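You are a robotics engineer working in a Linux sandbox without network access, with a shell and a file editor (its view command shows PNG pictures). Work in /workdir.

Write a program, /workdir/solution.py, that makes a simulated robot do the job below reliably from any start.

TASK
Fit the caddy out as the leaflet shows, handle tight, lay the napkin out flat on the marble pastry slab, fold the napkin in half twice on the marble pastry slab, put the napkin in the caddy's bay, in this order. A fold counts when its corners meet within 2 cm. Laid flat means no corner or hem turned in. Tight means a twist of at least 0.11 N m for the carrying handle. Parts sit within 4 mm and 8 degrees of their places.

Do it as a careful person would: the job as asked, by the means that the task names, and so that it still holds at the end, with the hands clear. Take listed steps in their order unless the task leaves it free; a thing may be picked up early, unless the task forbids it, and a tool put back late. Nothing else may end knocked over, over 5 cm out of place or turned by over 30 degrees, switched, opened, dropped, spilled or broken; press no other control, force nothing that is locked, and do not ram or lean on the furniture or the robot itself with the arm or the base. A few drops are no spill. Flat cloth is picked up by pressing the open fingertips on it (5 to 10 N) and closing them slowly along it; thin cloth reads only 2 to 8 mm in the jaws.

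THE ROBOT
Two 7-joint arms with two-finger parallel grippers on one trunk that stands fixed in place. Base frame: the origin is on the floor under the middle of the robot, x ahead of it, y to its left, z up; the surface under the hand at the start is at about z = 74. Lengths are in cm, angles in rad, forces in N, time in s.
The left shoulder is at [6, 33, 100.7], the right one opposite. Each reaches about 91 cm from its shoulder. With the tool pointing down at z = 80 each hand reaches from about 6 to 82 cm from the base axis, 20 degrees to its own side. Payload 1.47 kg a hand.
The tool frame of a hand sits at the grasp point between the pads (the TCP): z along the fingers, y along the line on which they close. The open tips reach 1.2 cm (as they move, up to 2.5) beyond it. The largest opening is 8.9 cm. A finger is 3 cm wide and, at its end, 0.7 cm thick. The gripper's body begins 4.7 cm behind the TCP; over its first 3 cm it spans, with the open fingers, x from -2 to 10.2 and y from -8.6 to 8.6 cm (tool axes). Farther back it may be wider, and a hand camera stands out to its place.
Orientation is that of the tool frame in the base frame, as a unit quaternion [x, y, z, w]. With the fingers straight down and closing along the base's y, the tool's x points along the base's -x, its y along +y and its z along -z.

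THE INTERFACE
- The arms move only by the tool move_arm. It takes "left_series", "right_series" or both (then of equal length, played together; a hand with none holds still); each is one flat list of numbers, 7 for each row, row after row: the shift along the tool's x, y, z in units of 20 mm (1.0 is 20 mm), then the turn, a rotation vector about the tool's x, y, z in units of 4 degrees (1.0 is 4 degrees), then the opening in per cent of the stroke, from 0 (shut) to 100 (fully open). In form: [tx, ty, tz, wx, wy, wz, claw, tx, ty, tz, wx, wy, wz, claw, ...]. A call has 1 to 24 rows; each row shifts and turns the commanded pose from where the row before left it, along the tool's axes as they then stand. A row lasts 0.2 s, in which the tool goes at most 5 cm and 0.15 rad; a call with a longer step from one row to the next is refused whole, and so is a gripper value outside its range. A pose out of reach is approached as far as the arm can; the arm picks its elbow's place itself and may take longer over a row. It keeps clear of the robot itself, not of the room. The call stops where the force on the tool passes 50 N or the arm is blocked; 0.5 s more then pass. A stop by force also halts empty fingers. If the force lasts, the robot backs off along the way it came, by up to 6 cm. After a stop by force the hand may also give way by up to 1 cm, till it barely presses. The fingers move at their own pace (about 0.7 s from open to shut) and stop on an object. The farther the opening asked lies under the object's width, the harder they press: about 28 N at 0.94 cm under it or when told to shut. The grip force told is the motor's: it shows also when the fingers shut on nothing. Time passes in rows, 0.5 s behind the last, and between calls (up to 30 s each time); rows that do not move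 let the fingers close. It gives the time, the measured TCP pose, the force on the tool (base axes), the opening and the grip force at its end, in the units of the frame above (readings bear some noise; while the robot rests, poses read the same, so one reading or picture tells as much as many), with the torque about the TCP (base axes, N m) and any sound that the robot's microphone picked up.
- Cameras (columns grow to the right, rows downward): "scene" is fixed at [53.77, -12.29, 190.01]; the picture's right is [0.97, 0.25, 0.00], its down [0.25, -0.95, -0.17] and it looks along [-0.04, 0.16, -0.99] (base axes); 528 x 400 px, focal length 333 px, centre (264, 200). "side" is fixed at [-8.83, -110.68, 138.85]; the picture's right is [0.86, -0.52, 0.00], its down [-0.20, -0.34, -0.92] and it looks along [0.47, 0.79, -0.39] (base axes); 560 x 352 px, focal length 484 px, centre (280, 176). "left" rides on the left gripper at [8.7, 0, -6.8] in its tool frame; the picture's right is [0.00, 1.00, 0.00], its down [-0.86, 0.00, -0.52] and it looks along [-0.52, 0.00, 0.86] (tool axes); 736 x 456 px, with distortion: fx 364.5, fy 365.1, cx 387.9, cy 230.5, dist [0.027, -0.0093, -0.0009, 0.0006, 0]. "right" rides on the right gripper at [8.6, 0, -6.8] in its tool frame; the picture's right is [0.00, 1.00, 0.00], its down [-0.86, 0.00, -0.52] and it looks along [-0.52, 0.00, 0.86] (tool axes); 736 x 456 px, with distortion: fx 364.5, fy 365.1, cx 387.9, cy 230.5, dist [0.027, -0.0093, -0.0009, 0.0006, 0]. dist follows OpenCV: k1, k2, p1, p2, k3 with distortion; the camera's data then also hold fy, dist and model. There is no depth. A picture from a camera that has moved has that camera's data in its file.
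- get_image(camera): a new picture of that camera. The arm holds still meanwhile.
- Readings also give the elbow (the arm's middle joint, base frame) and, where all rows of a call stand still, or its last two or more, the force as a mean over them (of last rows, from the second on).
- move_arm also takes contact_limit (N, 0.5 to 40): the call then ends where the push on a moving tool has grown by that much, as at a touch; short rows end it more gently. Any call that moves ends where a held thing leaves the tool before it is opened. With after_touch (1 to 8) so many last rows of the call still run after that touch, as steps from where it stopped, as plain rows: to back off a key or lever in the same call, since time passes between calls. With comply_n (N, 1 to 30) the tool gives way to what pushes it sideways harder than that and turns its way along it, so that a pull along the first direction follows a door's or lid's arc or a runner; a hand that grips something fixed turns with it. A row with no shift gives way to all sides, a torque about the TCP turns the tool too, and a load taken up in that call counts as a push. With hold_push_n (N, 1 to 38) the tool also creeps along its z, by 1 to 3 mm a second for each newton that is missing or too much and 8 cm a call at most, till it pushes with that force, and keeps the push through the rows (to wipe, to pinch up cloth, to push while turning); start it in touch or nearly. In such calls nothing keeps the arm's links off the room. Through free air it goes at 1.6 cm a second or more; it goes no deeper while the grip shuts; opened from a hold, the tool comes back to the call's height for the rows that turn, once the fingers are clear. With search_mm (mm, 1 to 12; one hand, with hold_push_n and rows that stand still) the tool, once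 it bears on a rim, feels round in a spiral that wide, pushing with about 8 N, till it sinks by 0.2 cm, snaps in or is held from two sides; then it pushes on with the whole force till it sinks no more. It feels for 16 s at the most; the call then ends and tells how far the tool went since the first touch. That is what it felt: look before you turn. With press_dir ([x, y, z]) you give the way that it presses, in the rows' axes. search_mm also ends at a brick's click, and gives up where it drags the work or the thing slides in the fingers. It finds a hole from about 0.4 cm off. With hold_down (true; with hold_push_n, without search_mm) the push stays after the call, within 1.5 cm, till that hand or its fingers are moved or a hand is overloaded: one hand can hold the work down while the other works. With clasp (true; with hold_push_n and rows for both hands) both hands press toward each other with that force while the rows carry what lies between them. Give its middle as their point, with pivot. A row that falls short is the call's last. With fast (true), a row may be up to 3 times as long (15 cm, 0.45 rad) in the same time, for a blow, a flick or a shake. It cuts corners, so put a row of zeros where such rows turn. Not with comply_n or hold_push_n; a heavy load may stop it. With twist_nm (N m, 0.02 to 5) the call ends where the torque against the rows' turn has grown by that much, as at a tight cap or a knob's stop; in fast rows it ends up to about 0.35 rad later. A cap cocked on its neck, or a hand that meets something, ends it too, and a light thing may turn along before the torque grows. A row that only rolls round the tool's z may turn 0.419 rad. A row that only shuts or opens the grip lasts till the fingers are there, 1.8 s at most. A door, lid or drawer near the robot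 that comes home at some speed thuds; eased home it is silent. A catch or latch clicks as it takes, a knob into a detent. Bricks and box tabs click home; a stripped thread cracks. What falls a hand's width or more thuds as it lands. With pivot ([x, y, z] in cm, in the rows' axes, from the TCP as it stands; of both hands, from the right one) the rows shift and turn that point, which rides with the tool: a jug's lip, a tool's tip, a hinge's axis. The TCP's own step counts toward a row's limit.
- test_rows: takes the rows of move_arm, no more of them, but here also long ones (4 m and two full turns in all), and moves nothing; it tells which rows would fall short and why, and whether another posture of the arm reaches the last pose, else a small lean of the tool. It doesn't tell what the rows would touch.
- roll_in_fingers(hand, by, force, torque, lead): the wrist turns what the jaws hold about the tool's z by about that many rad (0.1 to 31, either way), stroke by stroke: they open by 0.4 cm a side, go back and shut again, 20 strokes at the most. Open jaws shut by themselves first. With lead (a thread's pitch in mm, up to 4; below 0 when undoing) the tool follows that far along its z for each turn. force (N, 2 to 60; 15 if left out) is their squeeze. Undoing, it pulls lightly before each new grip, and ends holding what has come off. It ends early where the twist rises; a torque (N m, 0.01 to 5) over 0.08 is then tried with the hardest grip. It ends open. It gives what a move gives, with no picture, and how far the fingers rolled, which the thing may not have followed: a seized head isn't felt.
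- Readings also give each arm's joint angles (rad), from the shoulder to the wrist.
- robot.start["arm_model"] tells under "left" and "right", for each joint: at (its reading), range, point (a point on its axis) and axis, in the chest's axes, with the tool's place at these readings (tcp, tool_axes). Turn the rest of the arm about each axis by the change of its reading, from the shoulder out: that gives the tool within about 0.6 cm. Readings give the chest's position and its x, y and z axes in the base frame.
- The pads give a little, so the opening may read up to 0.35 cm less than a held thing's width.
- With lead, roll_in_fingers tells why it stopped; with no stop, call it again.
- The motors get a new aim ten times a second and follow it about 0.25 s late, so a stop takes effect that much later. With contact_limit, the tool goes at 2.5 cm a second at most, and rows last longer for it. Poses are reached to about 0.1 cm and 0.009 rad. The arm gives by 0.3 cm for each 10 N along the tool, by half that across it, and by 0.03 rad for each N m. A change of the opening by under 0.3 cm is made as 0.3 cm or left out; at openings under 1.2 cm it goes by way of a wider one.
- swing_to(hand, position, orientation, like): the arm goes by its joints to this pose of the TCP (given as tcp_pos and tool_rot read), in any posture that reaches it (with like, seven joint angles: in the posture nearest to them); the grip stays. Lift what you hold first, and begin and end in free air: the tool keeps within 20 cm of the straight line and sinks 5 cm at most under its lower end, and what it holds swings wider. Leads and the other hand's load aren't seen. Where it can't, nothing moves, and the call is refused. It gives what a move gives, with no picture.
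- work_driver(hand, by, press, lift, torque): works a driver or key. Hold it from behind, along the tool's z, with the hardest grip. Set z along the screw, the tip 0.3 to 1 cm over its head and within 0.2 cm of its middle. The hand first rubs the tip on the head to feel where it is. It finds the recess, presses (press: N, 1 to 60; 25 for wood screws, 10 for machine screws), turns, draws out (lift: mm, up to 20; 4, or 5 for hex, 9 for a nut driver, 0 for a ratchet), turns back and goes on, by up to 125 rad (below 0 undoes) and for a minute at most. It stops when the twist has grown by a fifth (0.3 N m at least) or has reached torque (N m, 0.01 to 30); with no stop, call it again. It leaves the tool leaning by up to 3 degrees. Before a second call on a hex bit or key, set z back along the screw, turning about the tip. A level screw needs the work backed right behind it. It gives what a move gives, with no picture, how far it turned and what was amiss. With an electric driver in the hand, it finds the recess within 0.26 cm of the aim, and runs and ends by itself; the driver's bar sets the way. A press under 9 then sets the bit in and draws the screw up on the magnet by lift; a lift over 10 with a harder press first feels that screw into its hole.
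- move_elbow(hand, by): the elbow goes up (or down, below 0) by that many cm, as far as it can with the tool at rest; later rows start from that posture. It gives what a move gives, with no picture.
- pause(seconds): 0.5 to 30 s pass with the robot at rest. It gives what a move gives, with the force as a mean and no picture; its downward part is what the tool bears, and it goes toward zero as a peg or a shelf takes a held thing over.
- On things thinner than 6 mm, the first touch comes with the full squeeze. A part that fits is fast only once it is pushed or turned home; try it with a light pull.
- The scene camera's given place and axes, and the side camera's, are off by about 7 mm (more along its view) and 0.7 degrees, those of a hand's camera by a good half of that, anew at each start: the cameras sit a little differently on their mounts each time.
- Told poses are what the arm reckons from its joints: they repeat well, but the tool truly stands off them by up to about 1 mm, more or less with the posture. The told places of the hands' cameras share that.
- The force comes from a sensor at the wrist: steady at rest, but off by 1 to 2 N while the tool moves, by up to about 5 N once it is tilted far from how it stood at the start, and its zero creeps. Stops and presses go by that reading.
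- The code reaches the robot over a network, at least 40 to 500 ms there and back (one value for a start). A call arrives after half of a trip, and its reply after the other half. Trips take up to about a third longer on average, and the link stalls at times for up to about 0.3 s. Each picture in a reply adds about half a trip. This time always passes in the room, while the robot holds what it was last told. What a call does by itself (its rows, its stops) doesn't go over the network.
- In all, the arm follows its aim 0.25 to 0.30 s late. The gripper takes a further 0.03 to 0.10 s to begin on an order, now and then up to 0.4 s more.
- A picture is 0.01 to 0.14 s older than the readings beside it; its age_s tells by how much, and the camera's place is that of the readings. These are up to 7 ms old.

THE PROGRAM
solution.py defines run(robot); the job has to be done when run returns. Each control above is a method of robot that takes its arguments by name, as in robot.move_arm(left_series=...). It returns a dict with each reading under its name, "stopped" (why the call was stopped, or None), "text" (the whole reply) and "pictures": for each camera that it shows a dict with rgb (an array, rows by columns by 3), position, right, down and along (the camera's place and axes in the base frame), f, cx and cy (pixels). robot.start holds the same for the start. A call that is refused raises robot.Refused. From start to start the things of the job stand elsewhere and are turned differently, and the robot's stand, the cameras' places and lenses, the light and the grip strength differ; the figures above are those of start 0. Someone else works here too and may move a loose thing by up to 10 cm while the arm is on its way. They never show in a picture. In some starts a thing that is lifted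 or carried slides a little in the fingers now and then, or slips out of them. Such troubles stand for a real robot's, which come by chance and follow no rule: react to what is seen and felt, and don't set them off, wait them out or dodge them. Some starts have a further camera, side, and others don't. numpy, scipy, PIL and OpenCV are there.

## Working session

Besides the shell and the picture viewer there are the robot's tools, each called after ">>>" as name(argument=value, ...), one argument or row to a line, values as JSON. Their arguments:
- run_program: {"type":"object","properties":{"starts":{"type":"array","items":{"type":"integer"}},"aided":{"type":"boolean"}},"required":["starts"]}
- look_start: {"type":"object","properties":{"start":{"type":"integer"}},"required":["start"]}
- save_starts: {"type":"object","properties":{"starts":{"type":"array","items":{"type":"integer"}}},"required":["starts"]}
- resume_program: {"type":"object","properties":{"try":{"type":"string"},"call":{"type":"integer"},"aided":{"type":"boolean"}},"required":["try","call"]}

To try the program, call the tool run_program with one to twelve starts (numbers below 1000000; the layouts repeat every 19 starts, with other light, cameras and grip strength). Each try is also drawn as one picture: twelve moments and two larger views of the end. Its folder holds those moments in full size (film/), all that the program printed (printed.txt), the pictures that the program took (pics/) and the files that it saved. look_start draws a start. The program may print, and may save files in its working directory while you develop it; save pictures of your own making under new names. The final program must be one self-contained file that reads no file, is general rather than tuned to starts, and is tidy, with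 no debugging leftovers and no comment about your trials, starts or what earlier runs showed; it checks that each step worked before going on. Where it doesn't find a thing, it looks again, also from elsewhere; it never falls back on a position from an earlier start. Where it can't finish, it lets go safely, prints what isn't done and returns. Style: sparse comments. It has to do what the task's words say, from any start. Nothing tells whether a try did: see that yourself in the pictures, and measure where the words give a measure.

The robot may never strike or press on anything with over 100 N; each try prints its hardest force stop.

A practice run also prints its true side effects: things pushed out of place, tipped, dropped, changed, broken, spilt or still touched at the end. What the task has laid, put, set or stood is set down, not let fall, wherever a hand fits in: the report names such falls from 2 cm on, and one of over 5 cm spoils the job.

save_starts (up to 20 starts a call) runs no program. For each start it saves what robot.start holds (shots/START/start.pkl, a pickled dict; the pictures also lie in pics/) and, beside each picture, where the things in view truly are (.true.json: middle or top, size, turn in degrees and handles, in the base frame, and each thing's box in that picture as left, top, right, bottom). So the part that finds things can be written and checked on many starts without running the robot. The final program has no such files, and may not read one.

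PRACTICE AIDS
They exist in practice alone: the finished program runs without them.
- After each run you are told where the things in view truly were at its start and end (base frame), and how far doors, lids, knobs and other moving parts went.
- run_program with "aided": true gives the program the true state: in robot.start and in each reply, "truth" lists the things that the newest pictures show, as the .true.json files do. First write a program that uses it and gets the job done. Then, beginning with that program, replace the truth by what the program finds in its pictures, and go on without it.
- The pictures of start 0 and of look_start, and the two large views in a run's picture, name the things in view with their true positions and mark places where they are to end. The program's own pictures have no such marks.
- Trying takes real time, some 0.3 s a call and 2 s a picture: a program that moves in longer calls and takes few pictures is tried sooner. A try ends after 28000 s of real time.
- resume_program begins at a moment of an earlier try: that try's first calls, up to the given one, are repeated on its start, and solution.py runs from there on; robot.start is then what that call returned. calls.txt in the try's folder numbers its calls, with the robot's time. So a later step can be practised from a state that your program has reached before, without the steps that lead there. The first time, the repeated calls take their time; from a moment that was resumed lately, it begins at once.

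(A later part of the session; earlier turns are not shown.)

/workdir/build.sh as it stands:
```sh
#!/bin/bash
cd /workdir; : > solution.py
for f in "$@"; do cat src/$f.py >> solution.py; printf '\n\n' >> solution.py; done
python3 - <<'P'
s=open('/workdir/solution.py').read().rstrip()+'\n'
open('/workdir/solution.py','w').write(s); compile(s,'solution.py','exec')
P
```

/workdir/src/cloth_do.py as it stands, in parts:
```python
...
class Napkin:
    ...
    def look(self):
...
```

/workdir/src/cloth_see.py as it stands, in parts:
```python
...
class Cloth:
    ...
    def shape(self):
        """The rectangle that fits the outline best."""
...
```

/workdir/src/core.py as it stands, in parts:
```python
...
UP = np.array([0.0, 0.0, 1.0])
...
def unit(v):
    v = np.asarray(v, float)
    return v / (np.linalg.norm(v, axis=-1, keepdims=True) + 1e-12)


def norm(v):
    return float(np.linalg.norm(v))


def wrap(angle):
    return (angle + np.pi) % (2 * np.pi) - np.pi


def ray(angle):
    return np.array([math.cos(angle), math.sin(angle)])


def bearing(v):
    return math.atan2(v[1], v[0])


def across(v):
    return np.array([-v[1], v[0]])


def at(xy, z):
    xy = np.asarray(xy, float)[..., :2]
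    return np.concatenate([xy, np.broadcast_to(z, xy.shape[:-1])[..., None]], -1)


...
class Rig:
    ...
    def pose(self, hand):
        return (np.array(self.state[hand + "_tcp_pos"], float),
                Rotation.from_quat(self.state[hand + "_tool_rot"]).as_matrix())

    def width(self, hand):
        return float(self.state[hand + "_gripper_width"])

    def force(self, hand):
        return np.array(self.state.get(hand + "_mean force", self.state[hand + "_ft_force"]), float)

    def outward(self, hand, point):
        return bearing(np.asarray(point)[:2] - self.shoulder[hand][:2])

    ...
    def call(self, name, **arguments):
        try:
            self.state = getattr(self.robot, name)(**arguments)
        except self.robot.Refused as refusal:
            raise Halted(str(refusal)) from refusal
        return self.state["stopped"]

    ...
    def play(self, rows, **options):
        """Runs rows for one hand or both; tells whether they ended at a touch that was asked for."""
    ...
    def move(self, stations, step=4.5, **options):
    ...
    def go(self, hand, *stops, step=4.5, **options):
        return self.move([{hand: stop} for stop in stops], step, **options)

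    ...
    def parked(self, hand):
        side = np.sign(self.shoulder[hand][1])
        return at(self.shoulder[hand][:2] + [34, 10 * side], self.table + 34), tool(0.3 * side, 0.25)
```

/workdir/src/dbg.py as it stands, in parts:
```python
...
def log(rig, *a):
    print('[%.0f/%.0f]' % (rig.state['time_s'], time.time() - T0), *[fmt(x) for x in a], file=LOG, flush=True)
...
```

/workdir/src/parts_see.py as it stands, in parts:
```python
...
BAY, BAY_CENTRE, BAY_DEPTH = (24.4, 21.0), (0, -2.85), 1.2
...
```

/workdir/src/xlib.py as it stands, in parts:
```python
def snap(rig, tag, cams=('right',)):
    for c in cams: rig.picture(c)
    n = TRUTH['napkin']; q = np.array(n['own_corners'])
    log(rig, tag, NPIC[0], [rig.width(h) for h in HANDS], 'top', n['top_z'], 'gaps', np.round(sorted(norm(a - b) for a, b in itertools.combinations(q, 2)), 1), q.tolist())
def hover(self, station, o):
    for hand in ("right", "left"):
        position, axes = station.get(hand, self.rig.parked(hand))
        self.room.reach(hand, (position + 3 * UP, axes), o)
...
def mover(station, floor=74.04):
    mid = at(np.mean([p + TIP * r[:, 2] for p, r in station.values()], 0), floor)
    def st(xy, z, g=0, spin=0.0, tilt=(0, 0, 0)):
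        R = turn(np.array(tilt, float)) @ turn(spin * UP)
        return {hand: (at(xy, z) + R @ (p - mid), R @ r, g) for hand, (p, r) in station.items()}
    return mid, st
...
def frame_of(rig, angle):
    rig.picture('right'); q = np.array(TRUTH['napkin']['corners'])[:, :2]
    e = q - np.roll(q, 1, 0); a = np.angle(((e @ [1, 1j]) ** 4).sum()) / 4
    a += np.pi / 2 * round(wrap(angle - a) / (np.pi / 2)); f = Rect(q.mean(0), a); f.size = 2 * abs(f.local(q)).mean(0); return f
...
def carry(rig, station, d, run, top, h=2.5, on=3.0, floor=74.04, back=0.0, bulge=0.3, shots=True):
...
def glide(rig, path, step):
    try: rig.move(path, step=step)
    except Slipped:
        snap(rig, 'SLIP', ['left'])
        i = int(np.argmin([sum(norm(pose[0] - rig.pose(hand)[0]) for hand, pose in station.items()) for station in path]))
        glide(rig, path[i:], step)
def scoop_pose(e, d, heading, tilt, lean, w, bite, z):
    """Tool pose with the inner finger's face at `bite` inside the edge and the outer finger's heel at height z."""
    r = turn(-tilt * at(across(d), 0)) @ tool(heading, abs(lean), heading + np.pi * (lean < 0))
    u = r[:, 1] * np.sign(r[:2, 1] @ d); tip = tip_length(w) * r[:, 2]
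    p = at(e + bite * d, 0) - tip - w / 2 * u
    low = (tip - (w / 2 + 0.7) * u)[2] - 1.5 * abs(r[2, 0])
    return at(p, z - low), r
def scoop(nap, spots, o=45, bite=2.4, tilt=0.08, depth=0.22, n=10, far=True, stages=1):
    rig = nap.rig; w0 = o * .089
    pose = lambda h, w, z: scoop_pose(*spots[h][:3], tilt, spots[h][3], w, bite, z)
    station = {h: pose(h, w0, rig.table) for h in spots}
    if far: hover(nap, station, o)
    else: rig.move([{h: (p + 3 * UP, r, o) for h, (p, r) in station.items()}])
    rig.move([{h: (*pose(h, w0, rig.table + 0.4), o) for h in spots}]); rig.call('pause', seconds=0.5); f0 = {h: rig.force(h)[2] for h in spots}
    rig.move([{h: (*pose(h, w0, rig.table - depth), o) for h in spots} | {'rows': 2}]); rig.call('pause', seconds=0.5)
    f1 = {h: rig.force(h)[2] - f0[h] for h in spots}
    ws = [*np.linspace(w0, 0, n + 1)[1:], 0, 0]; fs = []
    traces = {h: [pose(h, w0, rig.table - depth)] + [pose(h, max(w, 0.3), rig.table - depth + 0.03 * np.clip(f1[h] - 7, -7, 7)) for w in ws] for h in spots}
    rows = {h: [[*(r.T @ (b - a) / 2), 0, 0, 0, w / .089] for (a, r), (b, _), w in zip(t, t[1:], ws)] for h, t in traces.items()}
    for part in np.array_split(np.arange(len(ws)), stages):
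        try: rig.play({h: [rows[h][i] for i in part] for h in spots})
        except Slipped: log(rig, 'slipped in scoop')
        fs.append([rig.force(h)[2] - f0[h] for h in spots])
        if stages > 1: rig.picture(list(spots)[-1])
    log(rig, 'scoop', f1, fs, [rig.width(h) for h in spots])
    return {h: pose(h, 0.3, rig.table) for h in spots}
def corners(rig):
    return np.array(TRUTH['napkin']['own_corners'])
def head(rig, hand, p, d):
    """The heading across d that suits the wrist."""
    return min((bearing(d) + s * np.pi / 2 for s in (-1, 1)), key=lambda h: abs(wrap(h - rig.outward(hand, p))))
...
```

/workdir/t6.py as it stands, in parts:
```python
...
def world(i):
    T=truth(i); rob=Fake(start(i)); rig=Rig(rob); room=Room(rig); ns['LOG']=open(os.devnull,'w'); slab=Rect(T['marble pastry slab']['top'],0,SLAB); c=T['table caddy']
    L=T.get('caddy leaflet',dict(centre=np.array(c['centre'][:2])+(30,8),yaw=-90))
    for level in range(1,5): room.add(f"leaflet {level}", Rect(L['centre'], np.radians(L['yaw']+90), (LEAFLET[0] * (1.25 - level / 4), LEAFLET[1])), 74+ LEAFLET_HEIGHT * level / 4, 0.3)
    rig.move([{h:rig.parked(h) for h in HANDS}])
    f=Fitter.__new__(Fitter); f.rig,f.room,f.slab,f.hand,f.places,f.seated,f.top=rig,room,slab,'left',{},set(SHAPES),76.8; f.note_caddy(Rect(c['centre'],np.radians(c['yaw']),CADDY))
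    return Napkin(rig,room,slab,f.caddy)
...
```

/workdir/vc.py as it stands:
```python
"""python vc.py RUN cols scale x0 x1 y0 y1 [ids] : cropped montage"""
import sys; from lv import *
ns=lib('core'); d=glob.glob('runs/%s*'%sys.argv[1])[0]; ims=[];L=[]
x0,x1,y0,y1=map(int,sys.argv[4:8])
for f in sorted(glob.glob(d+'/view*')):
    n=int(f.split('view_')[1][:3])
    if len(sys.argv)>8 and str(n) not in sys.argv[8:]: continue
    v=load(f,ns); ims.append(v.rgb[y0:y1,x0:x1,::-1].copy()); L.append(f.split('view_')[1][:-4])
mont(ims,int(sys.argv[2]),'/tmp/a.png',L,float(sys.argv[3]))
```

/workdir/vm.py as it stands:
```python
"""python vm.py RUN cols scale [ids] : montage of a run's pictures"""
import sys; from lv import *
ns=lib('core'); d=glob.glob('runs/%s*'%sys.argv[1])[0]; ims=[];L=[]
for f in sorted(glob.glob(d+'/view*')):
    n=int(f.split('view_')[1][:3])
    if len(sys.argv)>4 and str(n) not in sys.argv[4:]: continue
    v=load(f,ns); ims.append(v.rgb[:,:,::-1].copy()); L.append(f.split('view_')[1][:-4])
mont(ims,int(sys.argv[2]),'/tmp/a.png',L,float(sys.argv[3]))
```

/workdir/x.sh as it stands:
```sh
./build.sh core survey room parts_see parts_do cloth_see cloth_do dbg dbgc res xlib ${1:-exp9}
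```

>>> resume_program(
  try="032_start57",
  call=166,
  aided=true,
)

```text
start 57: the program ran to its end; ended at 470 s after 16 calls; force stops 0; side effects: none; picture: runs/033_start57/film.png
truly, at the start (base frame, cm): table caddy middle [49.7, 17.4, 75.9], turned -173.0 degrees; salt shaker middle [47.1, 45.4, 78.3], turned 26.0 degrees; pepper shaker middle [29.7, 27.0, 78.3], turned -6.0 degrees; toothpick holder middle [54.3, 36.6, 78.1], turned -55.0 degrees; mustard pot middle [40.3, 42.1, 77.1], turned 21.0 degrees; mustard pot lid middle [48.0, 36.5, 76.3], turned -90.0 degrees; carrying handle middle [54.0, 42.7, 81.1], turned -90.0 degrees; napkin middle [59.7, -26.4, 75.8], its own corners [[60.0, -35.2, 74.1], [51.9, -27.5, 74.2], [65.6, -15.0, 74.1], [74.9, -27.7, 74.1]], 31% lying open; marble pastry slab top [49.5, -19.5, 74.0], turned 90.0 degrees; caddy's bay top [49.3, 20.3, 75.6], turned -173.0 degrees; small maple board middle [43.5, 25.5, 74.5], turned -90.0 degrees; handle block middle [54.0, 42.7, 75.8], turned -90.0 degrees; caddy leaflet middle [80.1, 14.1, 87.3], turned -89.0 degrees
truly, at the end (base frame, cm): table caddy middle [49.7, 17.4, 75.9], turned -173.0 degrees; salt shaker middle [47.1, 45.4, 78.3], turned 26.0 degrees; pepper shaker middle [29.7, 27.0, 78.3], turned -6.0 degrees; toothpick holder middle [54.3, 36.6, 78.1], turned -55.0 degrees; mustard pot middle [40.3, 42.1, 77.1], turned 21.0 degrees; mustard pot lid middle [48.0, 36.5, 76.3], turned -90.0 degrees; carrying handle middle [54.0, 42.7, 81.1], turned -90.0 degrees; napkin middle [67.0, -14.7, 74.6], its own corners [[64.9, -25.9, 74.2], [66.9, -24.9, 76.0], [64.2, -22.9, 74.5], [64.3, -25.3, 74.1]], 26% lying open; marble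 pastry slab top [49.5, -19.5, 74.0], turned 90.0 degrees; caddy's bay top [49.4, 20.3, 75.6], turned -173.0 degrees; handle block middle [54.0, 42.7, 75.8], turned -90.0 degrees; small maple board middle [43.5, 25.5, 74.5], turned -90.0 degrees
```

```bash
cd /workdir && cat runs/033*/log.txt | cut -c1-260 && python vm.py 033 3 0.7
```

```text
[451/154] LOOK 1 open 0.25 top 77.8 gaps [0.5, 0.8, 1.2, 1.2, 1.8, 1.8] z [74.2, 75.8, 75.1, 74.1] err [-5.03, 9.61] area 0.24 size [16.53, 15.93] sides [14.64, 16.11, 16.13, 16.4] flaws [0.7, 0.58] cut 0 hems [[17, [1.0, 1.0]], [15, [1.0, 1.0]], [16, [1.0, 1.
[451/154] [61.79, -28.62] [65.68, -12.55] [50.19, -8.81] [46.31, -24.88]
[456/162] down 2 [8.88, 0.0] top 77.8 gaps [0.5, 0.8, 1.2, 1.2, 1.8, 1.8] [[61.2, -28.8, 74.2], [60.9, -28.0, 75.8], [61.2, -28.0, 75.1], [60.8, -28.5, 74.1]]
[459/174] half 3 [8.88, 0.0] top 77.8 gaps [0.5, 0.8, 1.2, 1.3, 1.8, 1.8] [[64.1, -27.7, 74.2], [64.1, -26.8, 75.8], [64.5, -27.0, 75.1], [63.7, -27.4, 74.1]]
[462/187] end 4 [8.88, 0.0] top 78.9 gaps [0.8, 2.2, 2.4, 4.1, 5.1, 5.7] [[64.7, -25.7, 74.1], [65.1, -24.3, 76.0], [62.7, -21.1, 76.8], [64.2, -25.1, 74.1]]
[470/202] LOOK 5 open 0.26 top 77.3 gaps [0.9, 2.4, 2.9, 3.1, 3.2, 3.7] z [74.2, 76.0, 74.5, 74.1] err [2.0, 10.29] area 0.24 size [16.62, 16.03] sides [14.91, 15.43, 15.46, 15.54] flaws [0.94, 1.37] cut 0 hems [[16, [0.5, 0.0]], [16, [1.0, 0.5]], [16, [0.0, 1
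```

View /tmp/a.png

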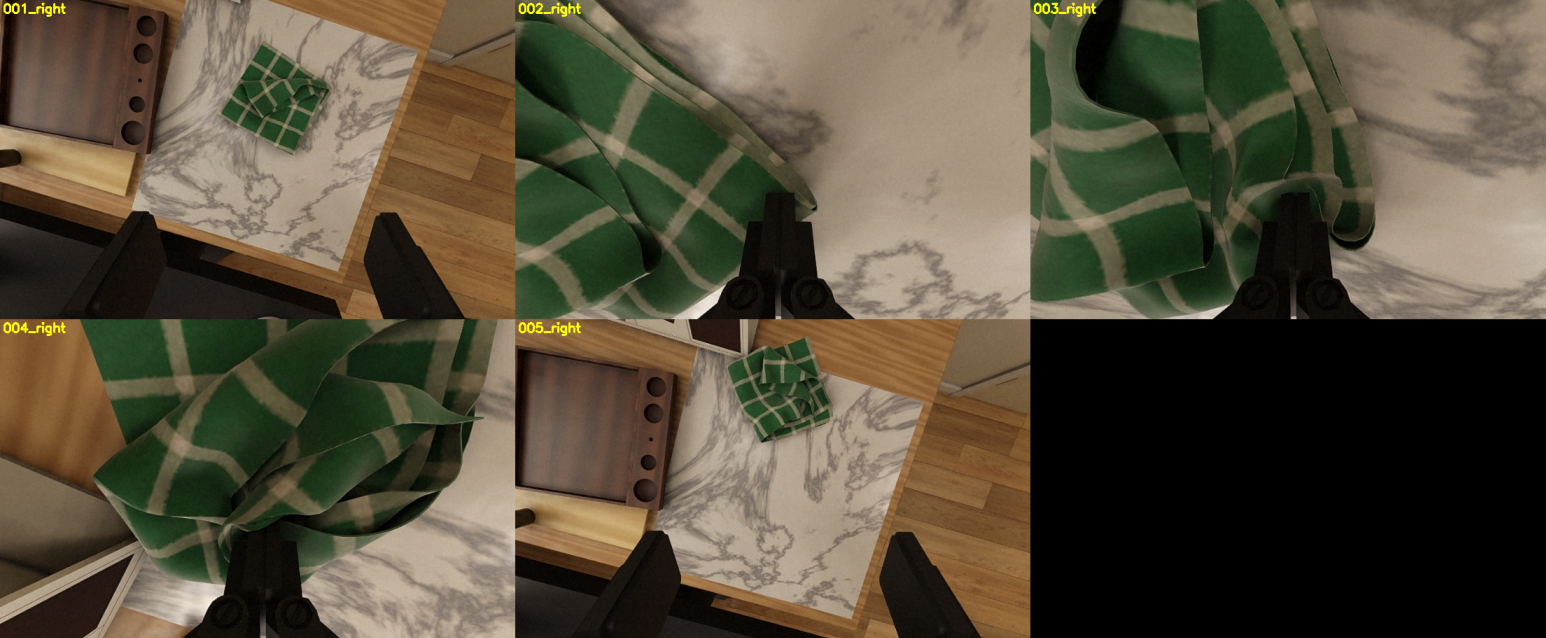

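```bash
cd /workdir
cat > src/exp9.py <<'EOF'
def main(rig, nap):
    f = frame_of(rig, 0); L, W = f.size; X, Y = f.axes
    e, d, heading = f.world((-L / 2, 0)), X, f.angle - np.pi / 2
    hover(nap, {'right': scoop_pose(e, d, heading, 0, 0, 4.0, 3.3, rig.table)}, 45)
    for bite in (3.3, -2.5):
      for tilt in (0.0, 0.02, 0.04, 0.06, 0.08) if bite > 0 else (0.0, 0.02):
        p, r = scoop_pose(e, d, heading, tilt, 0, 4.0, bite, rig.table)
        rig.go('right', (p + 0.6 * UP, r, 45)); rig.call('pause', seconds=0.5); f0, t0 = rig.force('right'), np.array(rig.state['right_wrist_torque'])
        rig.play({'right': [[0] * 6 + [45]] * 8}, hold_push_n=7); rig.call('pause', seconds=0.5)
        f1, t1 = rig.force('right') - f0, np.array(rig.state['right_wrist_torque']) - t0
        log(rig, bite, tilt, 'dz', rig.pose('right')[0][2] - p[2], f1, 'arm', 100 * (t1[:2] @ across(d)) / f1[2], 'tilt', rig.pose('right')[1][:2, 2] @ d)
        rig.go('right', (p + 1.0 * UP, r, 45))
    tests = [((-L / 2, 0), X, f.angle - np.pi / 2, 0.045, 3.3, 45), ((L / 2, 0), -X, f.angle - np.pi / 2, 0.035, 4.0, 55),
             ((-6, -W / 2), Y, f.angle, 0.03, 3.3, 45), ((6, -W / 2), Y, f.angle, 0.06, 3.3, 45)]
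    for i, (e, d, heading, tilt, bite, o) in enumerate(tests):
        e = f.world(e)
        st = scoop(nap, {'right': (e, d, heading, 0.0)}, tilt=tilt, far=False, stages=3, bite=bite, o=o); p, r = st['right']
        try:
            rig.go('right', (p + 3 * UP + at(0.5 * d, 0), r, 0)); snap(rig, 'lifted')
            rig.go('right', (p + 1.5 * UP - at(0.5 * d, 0), r, 0))
        except Slipped: log(rig, 'slipped')
        rig.move([{'right': (None, None, 25), 'rows': 3}, {'right': (p + 5 * UP - at(3.5 * d, 0), r)}], step=2)
    nap.look()
EOF
./x.sh
```

```text
(no output)
```

>>> resume_program(
  try="012_start57",
  call=136,
  aided=true,
)

```text
start 57: the program ran to its end; ended at 524 s after 102 calls; force stops 0; side effects: none; picture: runs/034_start57/film.png
truly, at the start (base frame, cm): table caddy middle [49.7, 17.4, 75.9], turned -173.0 degrees; salt shaker middle [47.1, 45.4, 78.3], turned 26.0 degrees; pepper shaker middle [29.7, 27.0, 78.3], turned -6.0 degrees; toothpick holder middle [54.3, 36.6, 78.1], turned -55.0 degrees; mustard pot middle [40.3, 42.1, 77.1], turned 21.0 degrees; mustard pot lid middle [48.0, 36.5, 76.3], turned -90.0 degrees; carrying handle middle [54.0, 42.7, 81.1], turned -90.0 degrees; napkin middle [59.7, -26.4, 75.8], its own corners [[60.0, -35.2, 74.1], [51.9, -27.5, 74.2], [65.6, -15.0, 74.1], [74.9, -27.7, 74.1]], 31% lying open; marble pastry slab top [49.5, -19.5, 74.0], turned 90.0 degrees; caddy's bay top [49.3, 20.3, 75.6], turned -173.0 degrees; small maple board middle [43.5, 25.5, 74.5], turned -90.0 degrees; handle block middle [54.0, 42.7, 75.8], turned -90.0 degrees; caddy leaflet middle [80.1, 14.1, 87.3], turned -89.0 degrees
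truly, at the end (base frame, cm): table caddy middle [49.7, 17.4, 75.9], turned -173.0 degrees; salt shaker middle [47.1, 45.4, 78.3], turned 26.0 degrees; pepper shaker middle [29.7, 27.0, 78.3], turned -6.0 degrees; toothpick holder middle [54.3, 36.6, 78.1], turned -55.0 degrees; mustard pot middle [40.3, 42.1, 77.1], turned 21.0 degrees; mustard pot lid middle [48.0, 36.5, 76.3], turned -90.0 degrees; carrying handle middle [54.0, 42.7, 81.1], turned -90.0 degrees; napkin middle [48.9, -17.5, 74.3], its own corners [[61.6, -28.6, 74.1], [31.8, -21.8, 74.2], [31.4, -21.4, 74.2], [60.2, -28.1, 74.1]], 48% lying open; marble pastry slab top [49.5, -19.5, 74.0], turned 90.0 degrees; caddy's bay top [49.4, 20.3, 75.6], turned -173.0 degrees; handle block middle [54.0, 42.7, 75.8], turned -90.0 degrees; small maple board middle [43.5, 25.5, 74.5], turned -90.0 degrees
```

```bash
cd /workdir && cat runs/034*/log.txt | cut -c1-220 && python vc.py 034 4 1.0 220 560 180 400 $(seq 2 17)
```

```text
[398/32] 3.3 0.0 dz 0.08 [0.1, -0.12, 5.81] arm -2.15 tilt 0.0
[405/55] 3.3 0.02 dz 0.01 [-1.91, -0.51, 7.21] arm 0.57 tilt 0.02
[412/78] 3.3 0.04 dz -0.03 [-1.65, -1.19, 5.48] arm 2.4 tilt 0.03
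[419/94] 3.3 0.06 dz -0.03 [-1.92, -2.47, 8.23] arm 2.72 tilt 0.05
[426/107] 3.3 0.08 dz -0.04 [-1.71, -1.12, 5.1] arm 3.86 tilt 0.08
[433/119] -2.5 0.0 dz -0.02 [0.19, -1.23, 5.38] arm -0.44 tilt 0.0
[440/128] -2.5 0.02 dz -0.05 [-1.42, -1.78, 5.84] arm 2.9 tilt 0.01
[453/190] scoop {'right': 8.84} [[7.35], [7.95], [11.43]] [0.48]
[454/200] lifted 5 [4.0, 0.48] top 78.6 gaps [0.6, 1.0, 32.2, 32.6, 32.8, 33.3] [[63.1, -29.0, 74.1], [31.9, -19.6, 76.1], [31.5, -18.7, 76.2], [62.7, -28.6, 74.1]]
[471/270] scoop {'right': 3.0} [[4.96], [4.86], [6.11]] [0.2]
[472/282] lifted 9 [4.0, 0.2] top 78.9 gaps [1.0, 1.7, 30.6, 30.9, 31.1, 31.3] [[61.2, -26.7, 77.0], [31.4, -20.4, 74.1], [31.1, -19.4, 74.2], [61.7, -25.1, 77.5]]
[489/358] scoop {'right': 6.12} [[4.79], [7.19], [7.63]] [0.36]
[491/367] lifted 13 [4.0, 0.4] top 78.5 gaps [0.4, 0.9, 28.6, 29.0, 29.5, 29.9] [[61.7, -28.8, 74.1], [33.7, -21.3, 74.4], [32.9, -20.9, 74.1], [61.3, -28.8, 74.1]]
[513/494] scoop {'right': 4.72} [[7.61], [7.51], [7.94]] [0.24]
[514/503] lifted 17 [4.0, 0.24] top 78.2 gaps [0.6, 0.9, 28.7, 29.2, 29.5, 30.0] [[60.9, -27.8, 74.1], [32.0, -21.9, 74.2], [31.6, -21.4, 74.1], [60.2, -27.3, 74.1]]
[524/521] LOOK 18 open 0.48 top 76.1 gaps [0.6, 1.5, 29.1, 29.6, 30.6, 31.0] z [74.1, 74.2, 74.2, 74.1] err [2.87, 8.24] area 0.48 size [15.98, 32.08] sides [30.97, 14.51, 33.21, 16.2] flaws [0.96, 0.97] cut 0 hems [[17,
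```

View /tmp/a.png

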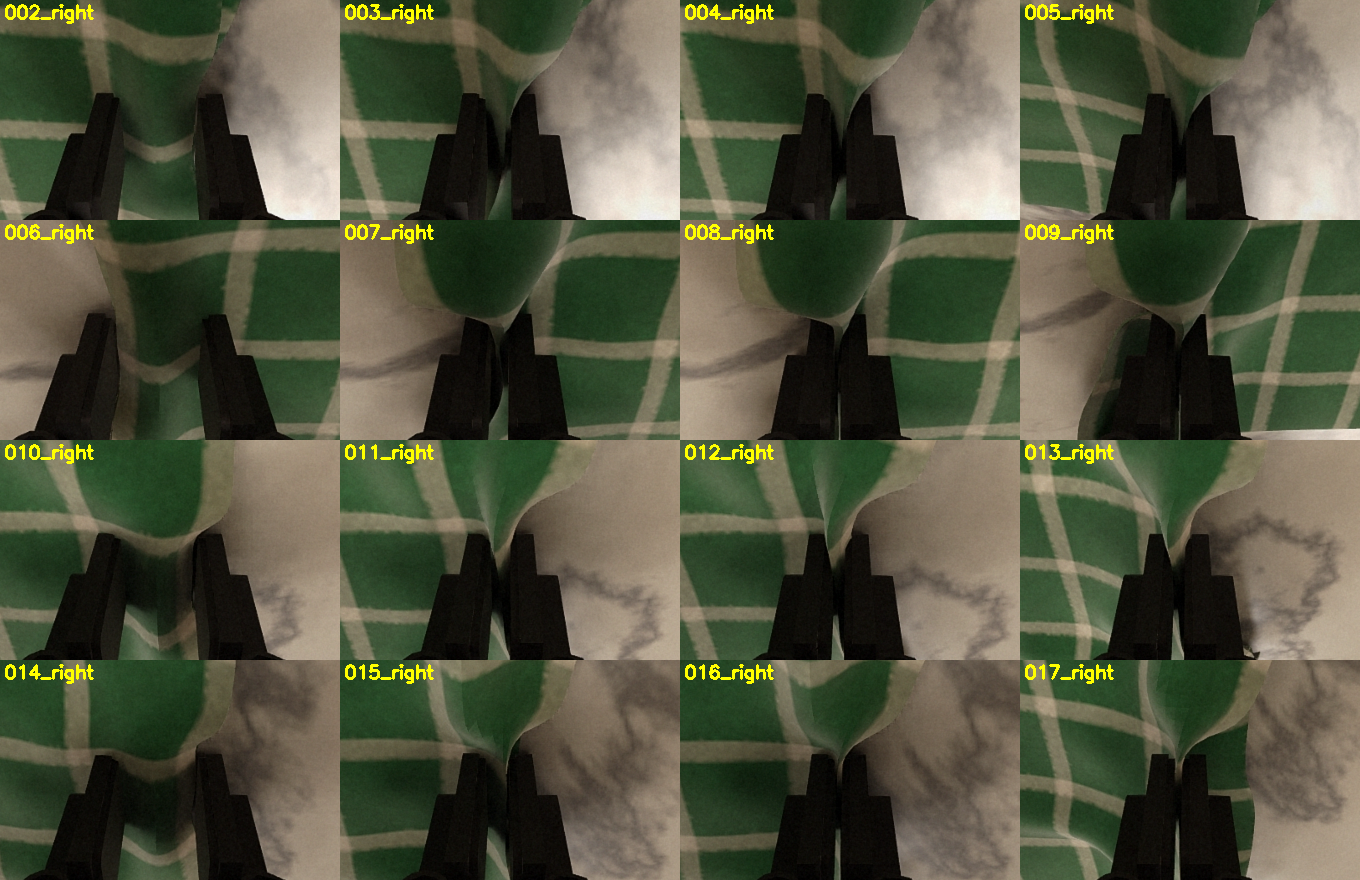

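```bash
cd /workdir
cat >> src/xlib.py <<'EOF'
def unhand(rig, hand, p, r, d):
    try: rig.go(hand, (p + 1.5 * UP - at(0.5 * d, 0), r, 0)); rig.move([{hand: (None, None, 25), 'rows': 3}])
    except Slipped: pass
    rig.move([{hand: (p + 5 * UP - at(3.5 * d, 0), r, 25)}], step=2)
def fold2(nap, e, d, L, short=3.5, top=12.5, h=2.5, bite=3.3, tilt=0.03, depth=0.27, back=0.0, on=3.0, tries=3):
    rig = nap.rig
    for k in range(tries):
        st = scoop(nap, {'right': (e, d, head(rig, 'right', e, d), 0.0)}, tilt=tilt, far=k == 0, bite=bite, o=(bite + 0.7) / .089, depth=depth)
        if rig.width('right') > 0.27: break
        unhand(rig, 'right', *st['right'], d)
    snap(rig, 'pinched')
    carry(rig, st, d, L - bite - short, top, h=h, back=back, on=on)
EOF
sed -i 's/np.clip(f1\[h\] - 7, -7, 7)/np.clip(f1[h] - depth \/ 0.03, -7, 7)/' src/xlib.py
cat > src/exp9.py <<'EOF'
def main(rig, nap):
    f = frame_of(rig, 0); L, W = f.size; X, Y = f.axes; rig.go('left', rig.parked('left'))
    fold2(nap, f.world((-L / 2, 0)), X, L)
    nap.look()
EOF
./x.sh
```

```text
(no output)
```

>>> resume_program(
  try="012_start57",
  call=136,
  aided=true,
)

```text
start 57: the program ran to its end; ended at 415 s after 20 calls; force stops 0; side effects: none; picture: runs/035_start57/film.png
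truly, at the start (base frame, cm): table caddy middle [49.7, 17.4, 75.9], turned -173.0 degrees; salt shaker middle [47.1, 45.4, 78.3], turned 26.0 degrees; pepper shaker middle [29.7, 27.0, 78.3], turned -6.0 degrees; toothpick holder middle [54.3, 36.6, 78.1], turned -55.0 degrees; mustard pot middle [40.3, 42.1, 77.1], turned 21.0 degrees; mustard pot lid middle [48.0, 36.5, 76.3], turned -90.0 degrees; carrying handle middle [54.0, 42.7, 81.1], turned -90.0 degrees; napkin middle [59.7, -26.4, 75.8], its own corners [[60.0, -35.2, 74.1], [51.9, -27.5, 74.2], [65.6, -15.0, 74.1], [74.9, -27.7, 74.1]], 31% lying open; marble pastry slab top [49.5, -19.5, 74.0], turned 90.0 degrees; caddy's bay top [49.3, 20.3, 75.6], turned -173.0 degrees; small maple board middle [43.5, 25.5, 74.5], turned -90.0 degrees; handle block middle [54.0, 42.7, 75.8], turned -90.0 degrees; caddy leaflet middle [80.1, 14.1, 87.3], turned -89.0 degrees
truly, at the end (base frame, cm): table caddy middle [49.7, 17.4, 75.9], turned -173.0 degrees; salt shaker middle [47.1, 45.4, 78.3], turned 26.0 degrees; pepper shaker middle [29.7, 27.0, 78.3], turned -6.0 degrees; toothpick holder middle [54.3, 36.6, 78.1], turned -55.0 degrees; mustard pot middle [40.3, 42.1, 77.1], turned 21.0 degrees; mustard pot lid middle [48.0, 36.5, 76.3], turned -90.0 degrees; carrying handle middle [54.0, 42.7, 81.1], turned -90.0 degrees; napkin middle [58.1, -19.5, 74.3], its own corners [[63.2, -29.0, 74.2], [64.0, -29.3, 74.4], [64.0, -28.9, 74.6], [62.7, -28.6, 74.1]], 26% lying open; marble pastry slab top [49.5, -19.5, 74.0], turned 90.0 degrees; caddy's bay top [49.4, 20.3, 75.6], turned -173.0 degrees; handle block middle [54.0, 42.7, 75.8], turned -90.0 degrees; small maple board middle [43.5, 25.5, 74.5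], turned -90.0 degrees
```

```bash
cd /workdir && cat runs/035*/log.txt | cut -c1-220 && python vm.py 035 3 0.7
```

```text
[400/43] scoop {'right': 7.46} [[9.72]] [0.48]
[400/46] pinched 2 [4.0, 0.48] top 76.4 gaps [0.6, 0.9, 32.3, 32.8, 32.9, 33.4] [[63.1, -29.0, 74.1], [31.7, -19.5, 74.2], [31.3, -18.7, 74.1], [62.7, -28.6, 74.1]]
[403/66] top 4 [4.0, 0.48] top 88.0 gaps [0.6, 3.6, 23.7, 24.1, 24.2, 24.7] [[63.1, -29.0, 74.1], [43.5, -22.3, 86.5], [43.5, -18.9, 85.2], [62.7, -28.6, 74.1]]
[406/84] laid 5 [4.0, 0.48] top 79.4 gaps [0.6, 2.4, 6.9, 7.4, 7.4, 7.9] [[63.1, -29.0, 74.1], [56.9, -26.3, 77.1], [56.7, -24.5, 75.5], [62.7, -28.6, 74.1]]
[414/104] LOOK 6 open 0.26 top 75.8 gaps [0.4, 0.6, 0.9, 0.9, 1.4, 1.5] z [74.2, 74.4, 74.6, 74.1] err [-5.15, 9.76] area 0.26 size [16.67, 16.86] sides [16.4, 16.16, 16.3, 16.71] flaws [0.49, 0.42] cut 0 hems [[17, [1.0
```

View /tmp/a.png

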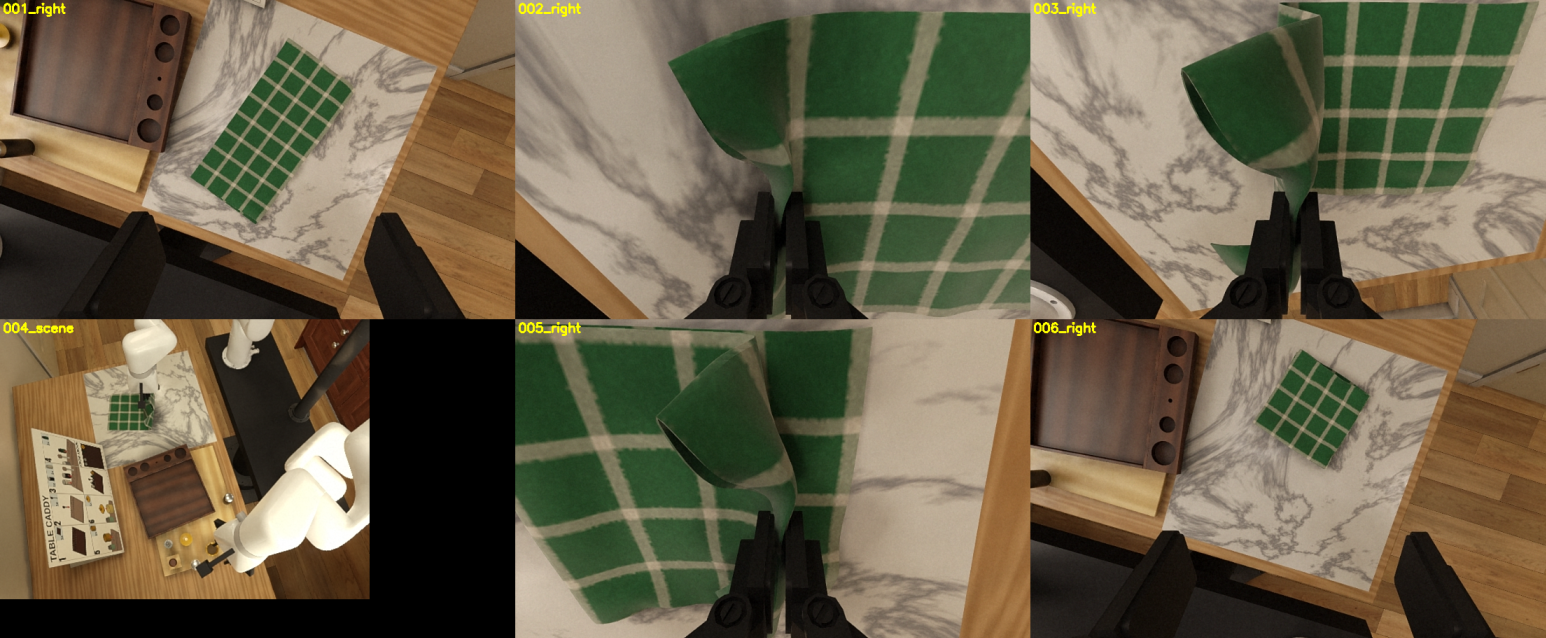

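```bash
cd /workdir
tail -2 runs/035*/calls.txt; cat >> src/xlib.py <<'EOF'
def square(nap):
    cloth = nap.look(); q = corners(nap.rig); cs = cloth.shape.corners()
    return np.roll(cs, -int(np.argmin(np.linalg.norm(cs - q.mean(0)[:2], axis=1))), 0)
def stow(nap, e, d, angle, bite=3.3, tilt=0.03, lead=3.0, h=2.5, L=16.7):
    rig = nap.rig
    station = scoop(nap, {'right': (e, d, head(rig, 'right', e, d), 0.0)}, tilt=tilt, bite=bite, o=(bite + 0.7) / .089, depth=0.27); snap(rig, 'pinched')
    mid, st = mover(station); w = ray(angle); spin = wrap(angle - bearing(-d)); floor = 75.6
    goal = nap.caddy.world(BAY_CENTRE) + (L / 2 - bite + 1.0) * w; hang = L - bite; run = hang + lead; start = goal - run * w
    out = lambda p, a: a * at(across(ray(rig.outward('right', p))), 0) * -1
    glide(rig, [st(mid[:2] + 3 * d, 74 + 7), st(mid[:2] + 7 * d, 74 + 16), st(mid[:2] + 7 * d, 74 + 24)], 3); rig.call('pause', seconds=1); snap(rig, 'hang')
    glide(rig, [st(start, 74 + 24, 0, spin, out(start, 0.45)), st(start, floor + hang + 2.5, 0, spin, out(start, 0.35))], 3); rig.call('pause', seconds=1); snap(rig, 'over')
    glide(rig, [st(start + 6 * w, floor + hang - 2, 0, spin, out(start, 0.2)), st(goal - 3 * w, floor + h + 1.5, 0, spin), st(goal, floor + h, 0, spin)], 2); snap(rig, 'laid')
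    rig.move([st(goal, floor + h, 25, spin) | {'rows': 3}, st(goal + 3 * w, floor + h + 4, 25, spin)], step=2); snap(rig, 'free')
    nap.centre = nap.caddy.world(BAY_CENTRE); nap.look()
EOF
cat > src/exp9.py <<'EOF'
def main(rig, nap):
    D, C, O, P = square(nap)
    stow(nap, (O + P) / 2, unit(D - P), nap.caddy.angle)
EOF
./x.sh; N=$(tail -1 runs/035*/calls.txt | cut -d' ' -f1); echo $N
```

```text
155 414.1 s pause
156 414.4 s get_image
156
```

>>> resume_program(
  try="035_start57",
  call=156,
  aided=true,
)

```text
start 57: the program ran to its end; ended at 462 s after 26 calls; force stops 0; side effects: none; picture: runs/036_start57/film.png
truly, at the start (base frame, cm): table caddy middle [49.7, 17.4, 75.9], turned -173.0 degrees; salt shaker middle [47.1, 45.4, 78.3], turned 26.0 degrees; pepper shaker middle [29.7, 27.0, 78.3], turned -6.0 degrees; toothpick holder middle [54.3, 36.6, 78.1], turned -55.0 degrees; mustard pot middle [40.3, 42.1, 77.1], turned 21.0 degrees; mustard pot lid middle [48.0, 36.5, 76.3], turned -90.0 degrees; carrying handle middle [54.0, 42.7, 81.1], turned -90.0 degrees; napkin middle [59.7, -26.4, 75.8], its own corners [[60.0, -35.2, 74.1], [51.9, -27.5, 74.2], [65.6, -15.0, 74.1], [74.9, -27.7, 74.1]], 31% lying open; marble pastry slab top [49.5, -19.5, 74.0], turned 90.0 degrees; caddy's bay top [49.3, 20.3, 75.6], turned -173.0 degrees; small maple board middle [43.5, 25.5, 74.5], turned -90.0 degrees; handle block middle [54.0, 42.7, 75.8], turned -90.0 degrees; caddy leaflet middle [80.1, 14.1, 87.3], turned -89.0 degrees
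truly, at the end (base frame, cm): table caddy middle [49.7, 17.4, 75.9], turned -173.0 degrees; salt shaker middle [47.1, 45.4, 78.3], turned 26.0 degrees; pepper shaker middle [29.7, 27.0, 78.3], turned -6.0 degrees; toothpick holder middle [54.3, 36.6, 78.1], turned -55.0 degrees; mustard pot middle [40.3, 42.1, 77.1], turned 21.0 degrees; mustard pot lid middle [48.0, 36.5, 76.3], turned -90.0 degrees; carrying handle middle [54.0, 42.7, 81.1], turned -90.0 degrees; napkin middle [49.8, 20.1, 77.3], its own corners [[58.2, 17.5, 75.7], [58.9, 15.4, 76.2], [56.9, 15.8, 75.9], [58.2, 19.9, 75.7]], 19% lying open; marble pastry slab top [49.5, -19.5, 74.0], turned 90.0 degrees; caddy's bay top [49.4, 20.3, 75.6], turned -173.0 degrees; handle block middle [54.0, 42.7, 75.8], turned -90.0 degrees; small maple board middle [43.5, 25.5, 74.5], turned -90.0 degrees
```

```bash
cd /workdir && cat runs/036*/log.txt | cut -c1-220 && python vm.py 036 3 0.7 2 3 4 5 6 7; sed -i 's/(O + P) \/ 2, unit(D - P)/(C + D) \/ 2, unit(P - D)/' src/exp9.py; ./x.sh
```

```text
[419/97] LOOK 1 open 0.26 top 75.8 gaps [0.4, 0.6, 0.9, 0.9, 1.4, 1.5] z [74.2, 74.4, 74.6, 74.1] err [-5.17, 9.79] area 0.26 size [16.63, 16.85] sides [16.4, 16.04, 16.38, 16.43] flaws [0.45, 0.41] cut 0 hems [[17, [1.0
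[437/159] scoop {'right': 5.0} [[9.49]] [0.44]
[437/162] pinched 2 [4.0, 0.44] top 76.8 gaps [0.5, 0.5, 0.9, 1.0, 1.3, 1.5] [[63.0, -29.2, 74.2], [63.9, -29.6, 74.4], [63.8, -29.2, 74.6], [62.6, -28.9, 74.1]]
[442/189] hang 3 [4.0, 0.24] top 99.4 gaps [1.3, 2.0, 2.2, 3.2, 3.2, 4.3] [[56.7, -23.6, 82.1], [57.5, -25.4, 81.8], [57.8, -26.0, 83.9], [56.8, -22.3, 82.0]]
[449/221] over 4 [4.0, 0.24] top 93.8 gaps [1.6, 2.7, 3.1, 4.4, 5.3, 6.5] [[60.4, 19.3, 76.0], [63.8, 16.6, 76.6], [62.5, 17.3, 77.1], [60.0, 21.9, 76.4]]
[453/243] laid 5 [4.0, 0.24] top 80.1 gaps [2.0, 2.2, 2.3, 2.4, 4.4, 4.6] [[58.2, 17.5, 75.7], [58.9, 15.4, 76.2], [56.9, 15.7, 75.9], [58.1, 19.9, 75.7]]
[455/255] free 6 [4.0, 2.24] top 80.1 gaps [2.1, 2.1, 2.3, 2.4, 4.3, 4.6] [[58.2, 17.5, 75.7], [58.9, 15.4, 76.2], [56.9, 15.8, 75.9], [58.2, 19.9, 75.7]]
[461/261] LOOK 7 open 0.19 top 80.1 gaps [2.1, 2.1, 2.3, 2.4, 4.3, 4.6] z [75.7, 76.2, 75.9, 75.7] err [-8.1, 3.7] area 0.18 size [16.07, 12.7] sides [8.13, 16.52, 11.92, 14.36] flaws [2.07, 2.55] cut 0 hems []
```

View /tmp/a.png

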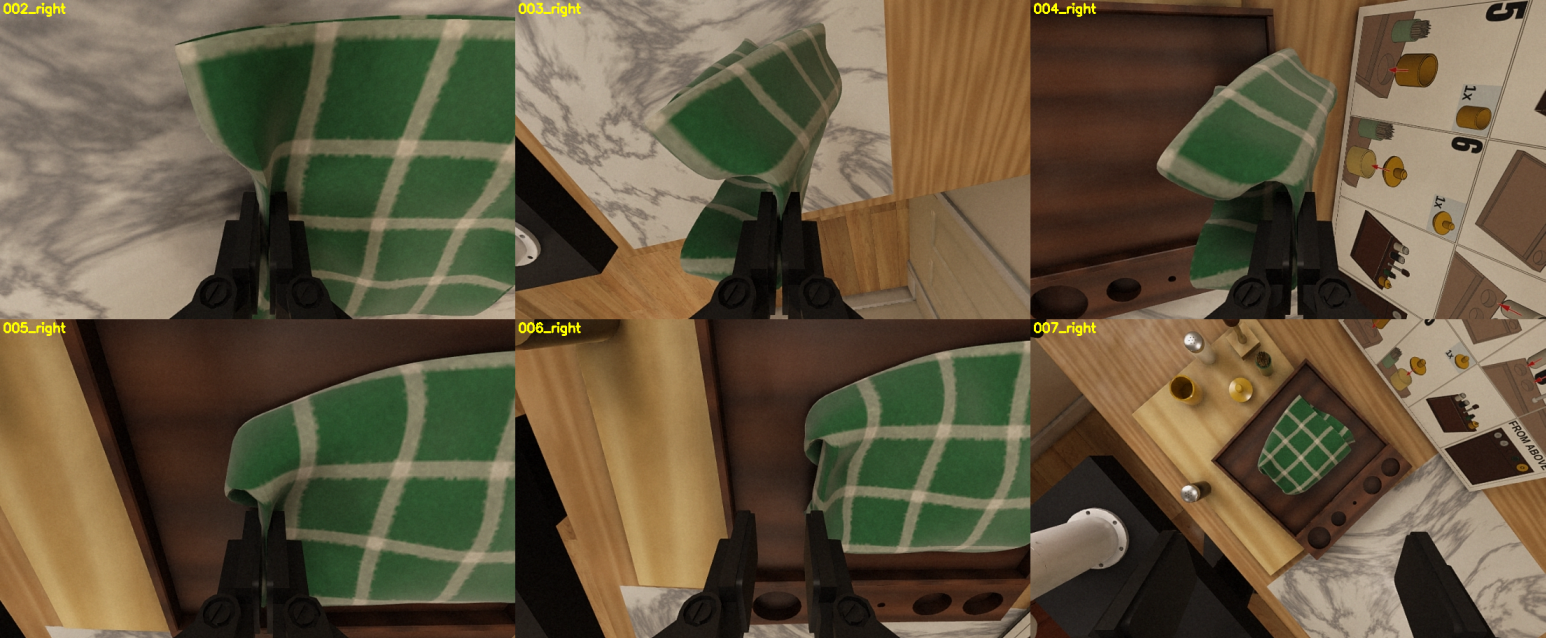

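```bash
cd /workdir && sed -i 's/spin = wrap(angle - bearing(-d))/spin = wrap(angle - bearing(d))/' src/xlib.py && ./x.sh && cat src/exp9.py
```

```text
def main(rig, nap):
    D, C, O, P = square(nap)
    stow(nap, (C + D) / 2, unit(P - D), nap.caddy.angle)
```

>>> resume_program(
  try="035_start57",
  call=156,
  aided=true,
)

```text
start 57: the program ran to its end; ended at 462 s after 26 calls; force stops 0; side effects: none; picture: runs/037_start57/film.png
truly, at the start (base frame, cm): table caddy middle [49.7, 17.4, 75.9], turned -173.0 degrees; salt shaker middle [47.1, 45.4, 78.3], turned 26.0 degrees; pepper shaker middle [29.7, 27.0, 78.3], turned -6.0 degrees; toothpick holder middle [54.3, 36.6, 78.1], turned -55.0 degrees; mustard pot middle [40.3, 42.1, 77.1], turned 21.0 degrees; mustard pot lid middle [48.0, 36.5, 76.3], turned -90.0 degrees; carrying handle middle [54.0, 42.7, 81.1], turned -90.0 degrees; napkin middle [59.7, -26.4, 75.8], its own corners [[60.0, -35.2, 74.1], [51.9, -27.5, 74.2], [65.6, -15.0, 74.1], [74.9, -27.7, 74.1]], 31% lying open; marble pastry slab top [49.5, -19.5, 74.0], turned 90.0 degrees; caddy's bay top [49.3, 20.3, 75.6], turned -173.0 degrees; small maple board middle [43.5, 25.5, 74.5], turned -90.0 degrees; handle block middle [54.0, 42.7, 75.8], turned -90.0 degrees; caddy leaflet middle [80.1, 14.1, 87.3], turned -89.0 degrees
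truly, at the end (base frame, cm): table caddy middle [49.7, 17.4, 75.9], turned -173.0 degrees; salt shaker middle [47.1, 45.4, 78.3], turned 26.0 degrees; pepper shaker middle [29.7, 27.0, 78.3], turned -6.0 degrees; toothpick holder middle [54.3, 36.6, 78.1], turned -55.0 degrees; mustard pot middle [40.3, 42.1, 77.1], turned 21.0 degrees; mustard pot lid middle [48.0, 36.5, 76.3], turned -90.0 degrees; carrying handle middle [54.0, 42.7, 81.1], turned -90.0 degrees; napkin middle [54.3, 16.8, 77.0], its own corners [[56.4, 4.8, 76.9], [44.7, 12.0, 75.7], [43.9, 12.1, 75.7], [56.6, 5.3, 76.1]], 28% lying open; marble pastry slab top [49.5, -19.5, 74.0], turned 90.0 degrees; caddy's bay top [49.4, 20.3, 75.6], turned -173.0 degrees; handle block middle [54.0, 42.7, 75.8], turned -90.0 degrees; small maple board middle [43.5, 25.5, 74.5], turned -90.0 degrees
```

```bash
cd /workdir && cat runs/037*/log.txt | cut -c1-220 && python vm.py 037 3 0.7 2 3 4 5 6 7
```

```text
[419/7] LOOK 1 open 0.26 top 75.8 gaps [0.4, 0.6, 0.9, 0.9, 1.4, 1.5] z [74.2, 74.4, 74.6, 74.1] err [-5.19, 9.76] area 0.26 size [16.66, 16.84] sides [16.31, 16.07, 16.42, 16.43] flaws [0.47, 0.45] cut 0 hems [[17, [1.0
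[438/61] scoop {'right': 5.93} [[7.39]] [0.4]
[438/63] pinched 2 [4.0, 0.4] top 77.1 gaps [0.6, 0.7, 2.3, 2.5, 2.5, 2.7] [[63.6, -28.8, 74.2], [65.2, -26.9, 74.7], [65.0, -27.3, 75.3], [63.1, -28.5, 74.1]]
[442/85] hang 3 [4.0, 0.24] top 99.1 gaps [0.6, 2.0, 23.9, 23.9, 25.4, 25.5] [[63.1, -28.8, 74.2], [58.9, -25.0, 97.4], [57.5, -25.3, 98.8], [62.6, -28.5, 74.1]]
[449/117] over 4 [4.0, 0.24] top 93.4 gaps [1.1, 1.3, 17.6, 17.9, 18.2, 18.5] [[55.7, 4.9, 76.9], [62.4, 15.4, 89.4], [62.1, 15.0, 90.6], [56.1, 5.3, 76.0]]
[453/137] laid 5 [4.0, 0.24] top 80.8 gaps [1.0, 6.8, 14.1, 14.1, 15.7, 15.8] [[56.4, 4.8, 76.9], [48.2, 17.8, 80.5], [44.6, 12.4, 78.5], [56.6, 5.3, 76.1]]
[455/150] free 6 [4.0, 2.24] top 81.3 gaps [0.8, 1.0, 13.7, 13.8, 14.4, 14.5] [[56.4, 4.8, 76.9], [44.7, 12.0, 75.7], [43.9, 12.1, 75.7], [56.6, 5.3, 76.1]]
[461/159] LOOK 7 open 0.28 top 81.3 gaps [0.8, 1.0, 13.7, 13.8, 14.4, 14.5] z [76.9, 75.7, 75.7, 76.1] err [3.68, 7.98] area 0.24 size [11.04, 25.8] sides [20.53, 13.63, 29.61, 6.68] flaws [4.12, 3.66] cut 0 hems [[9, [0
```

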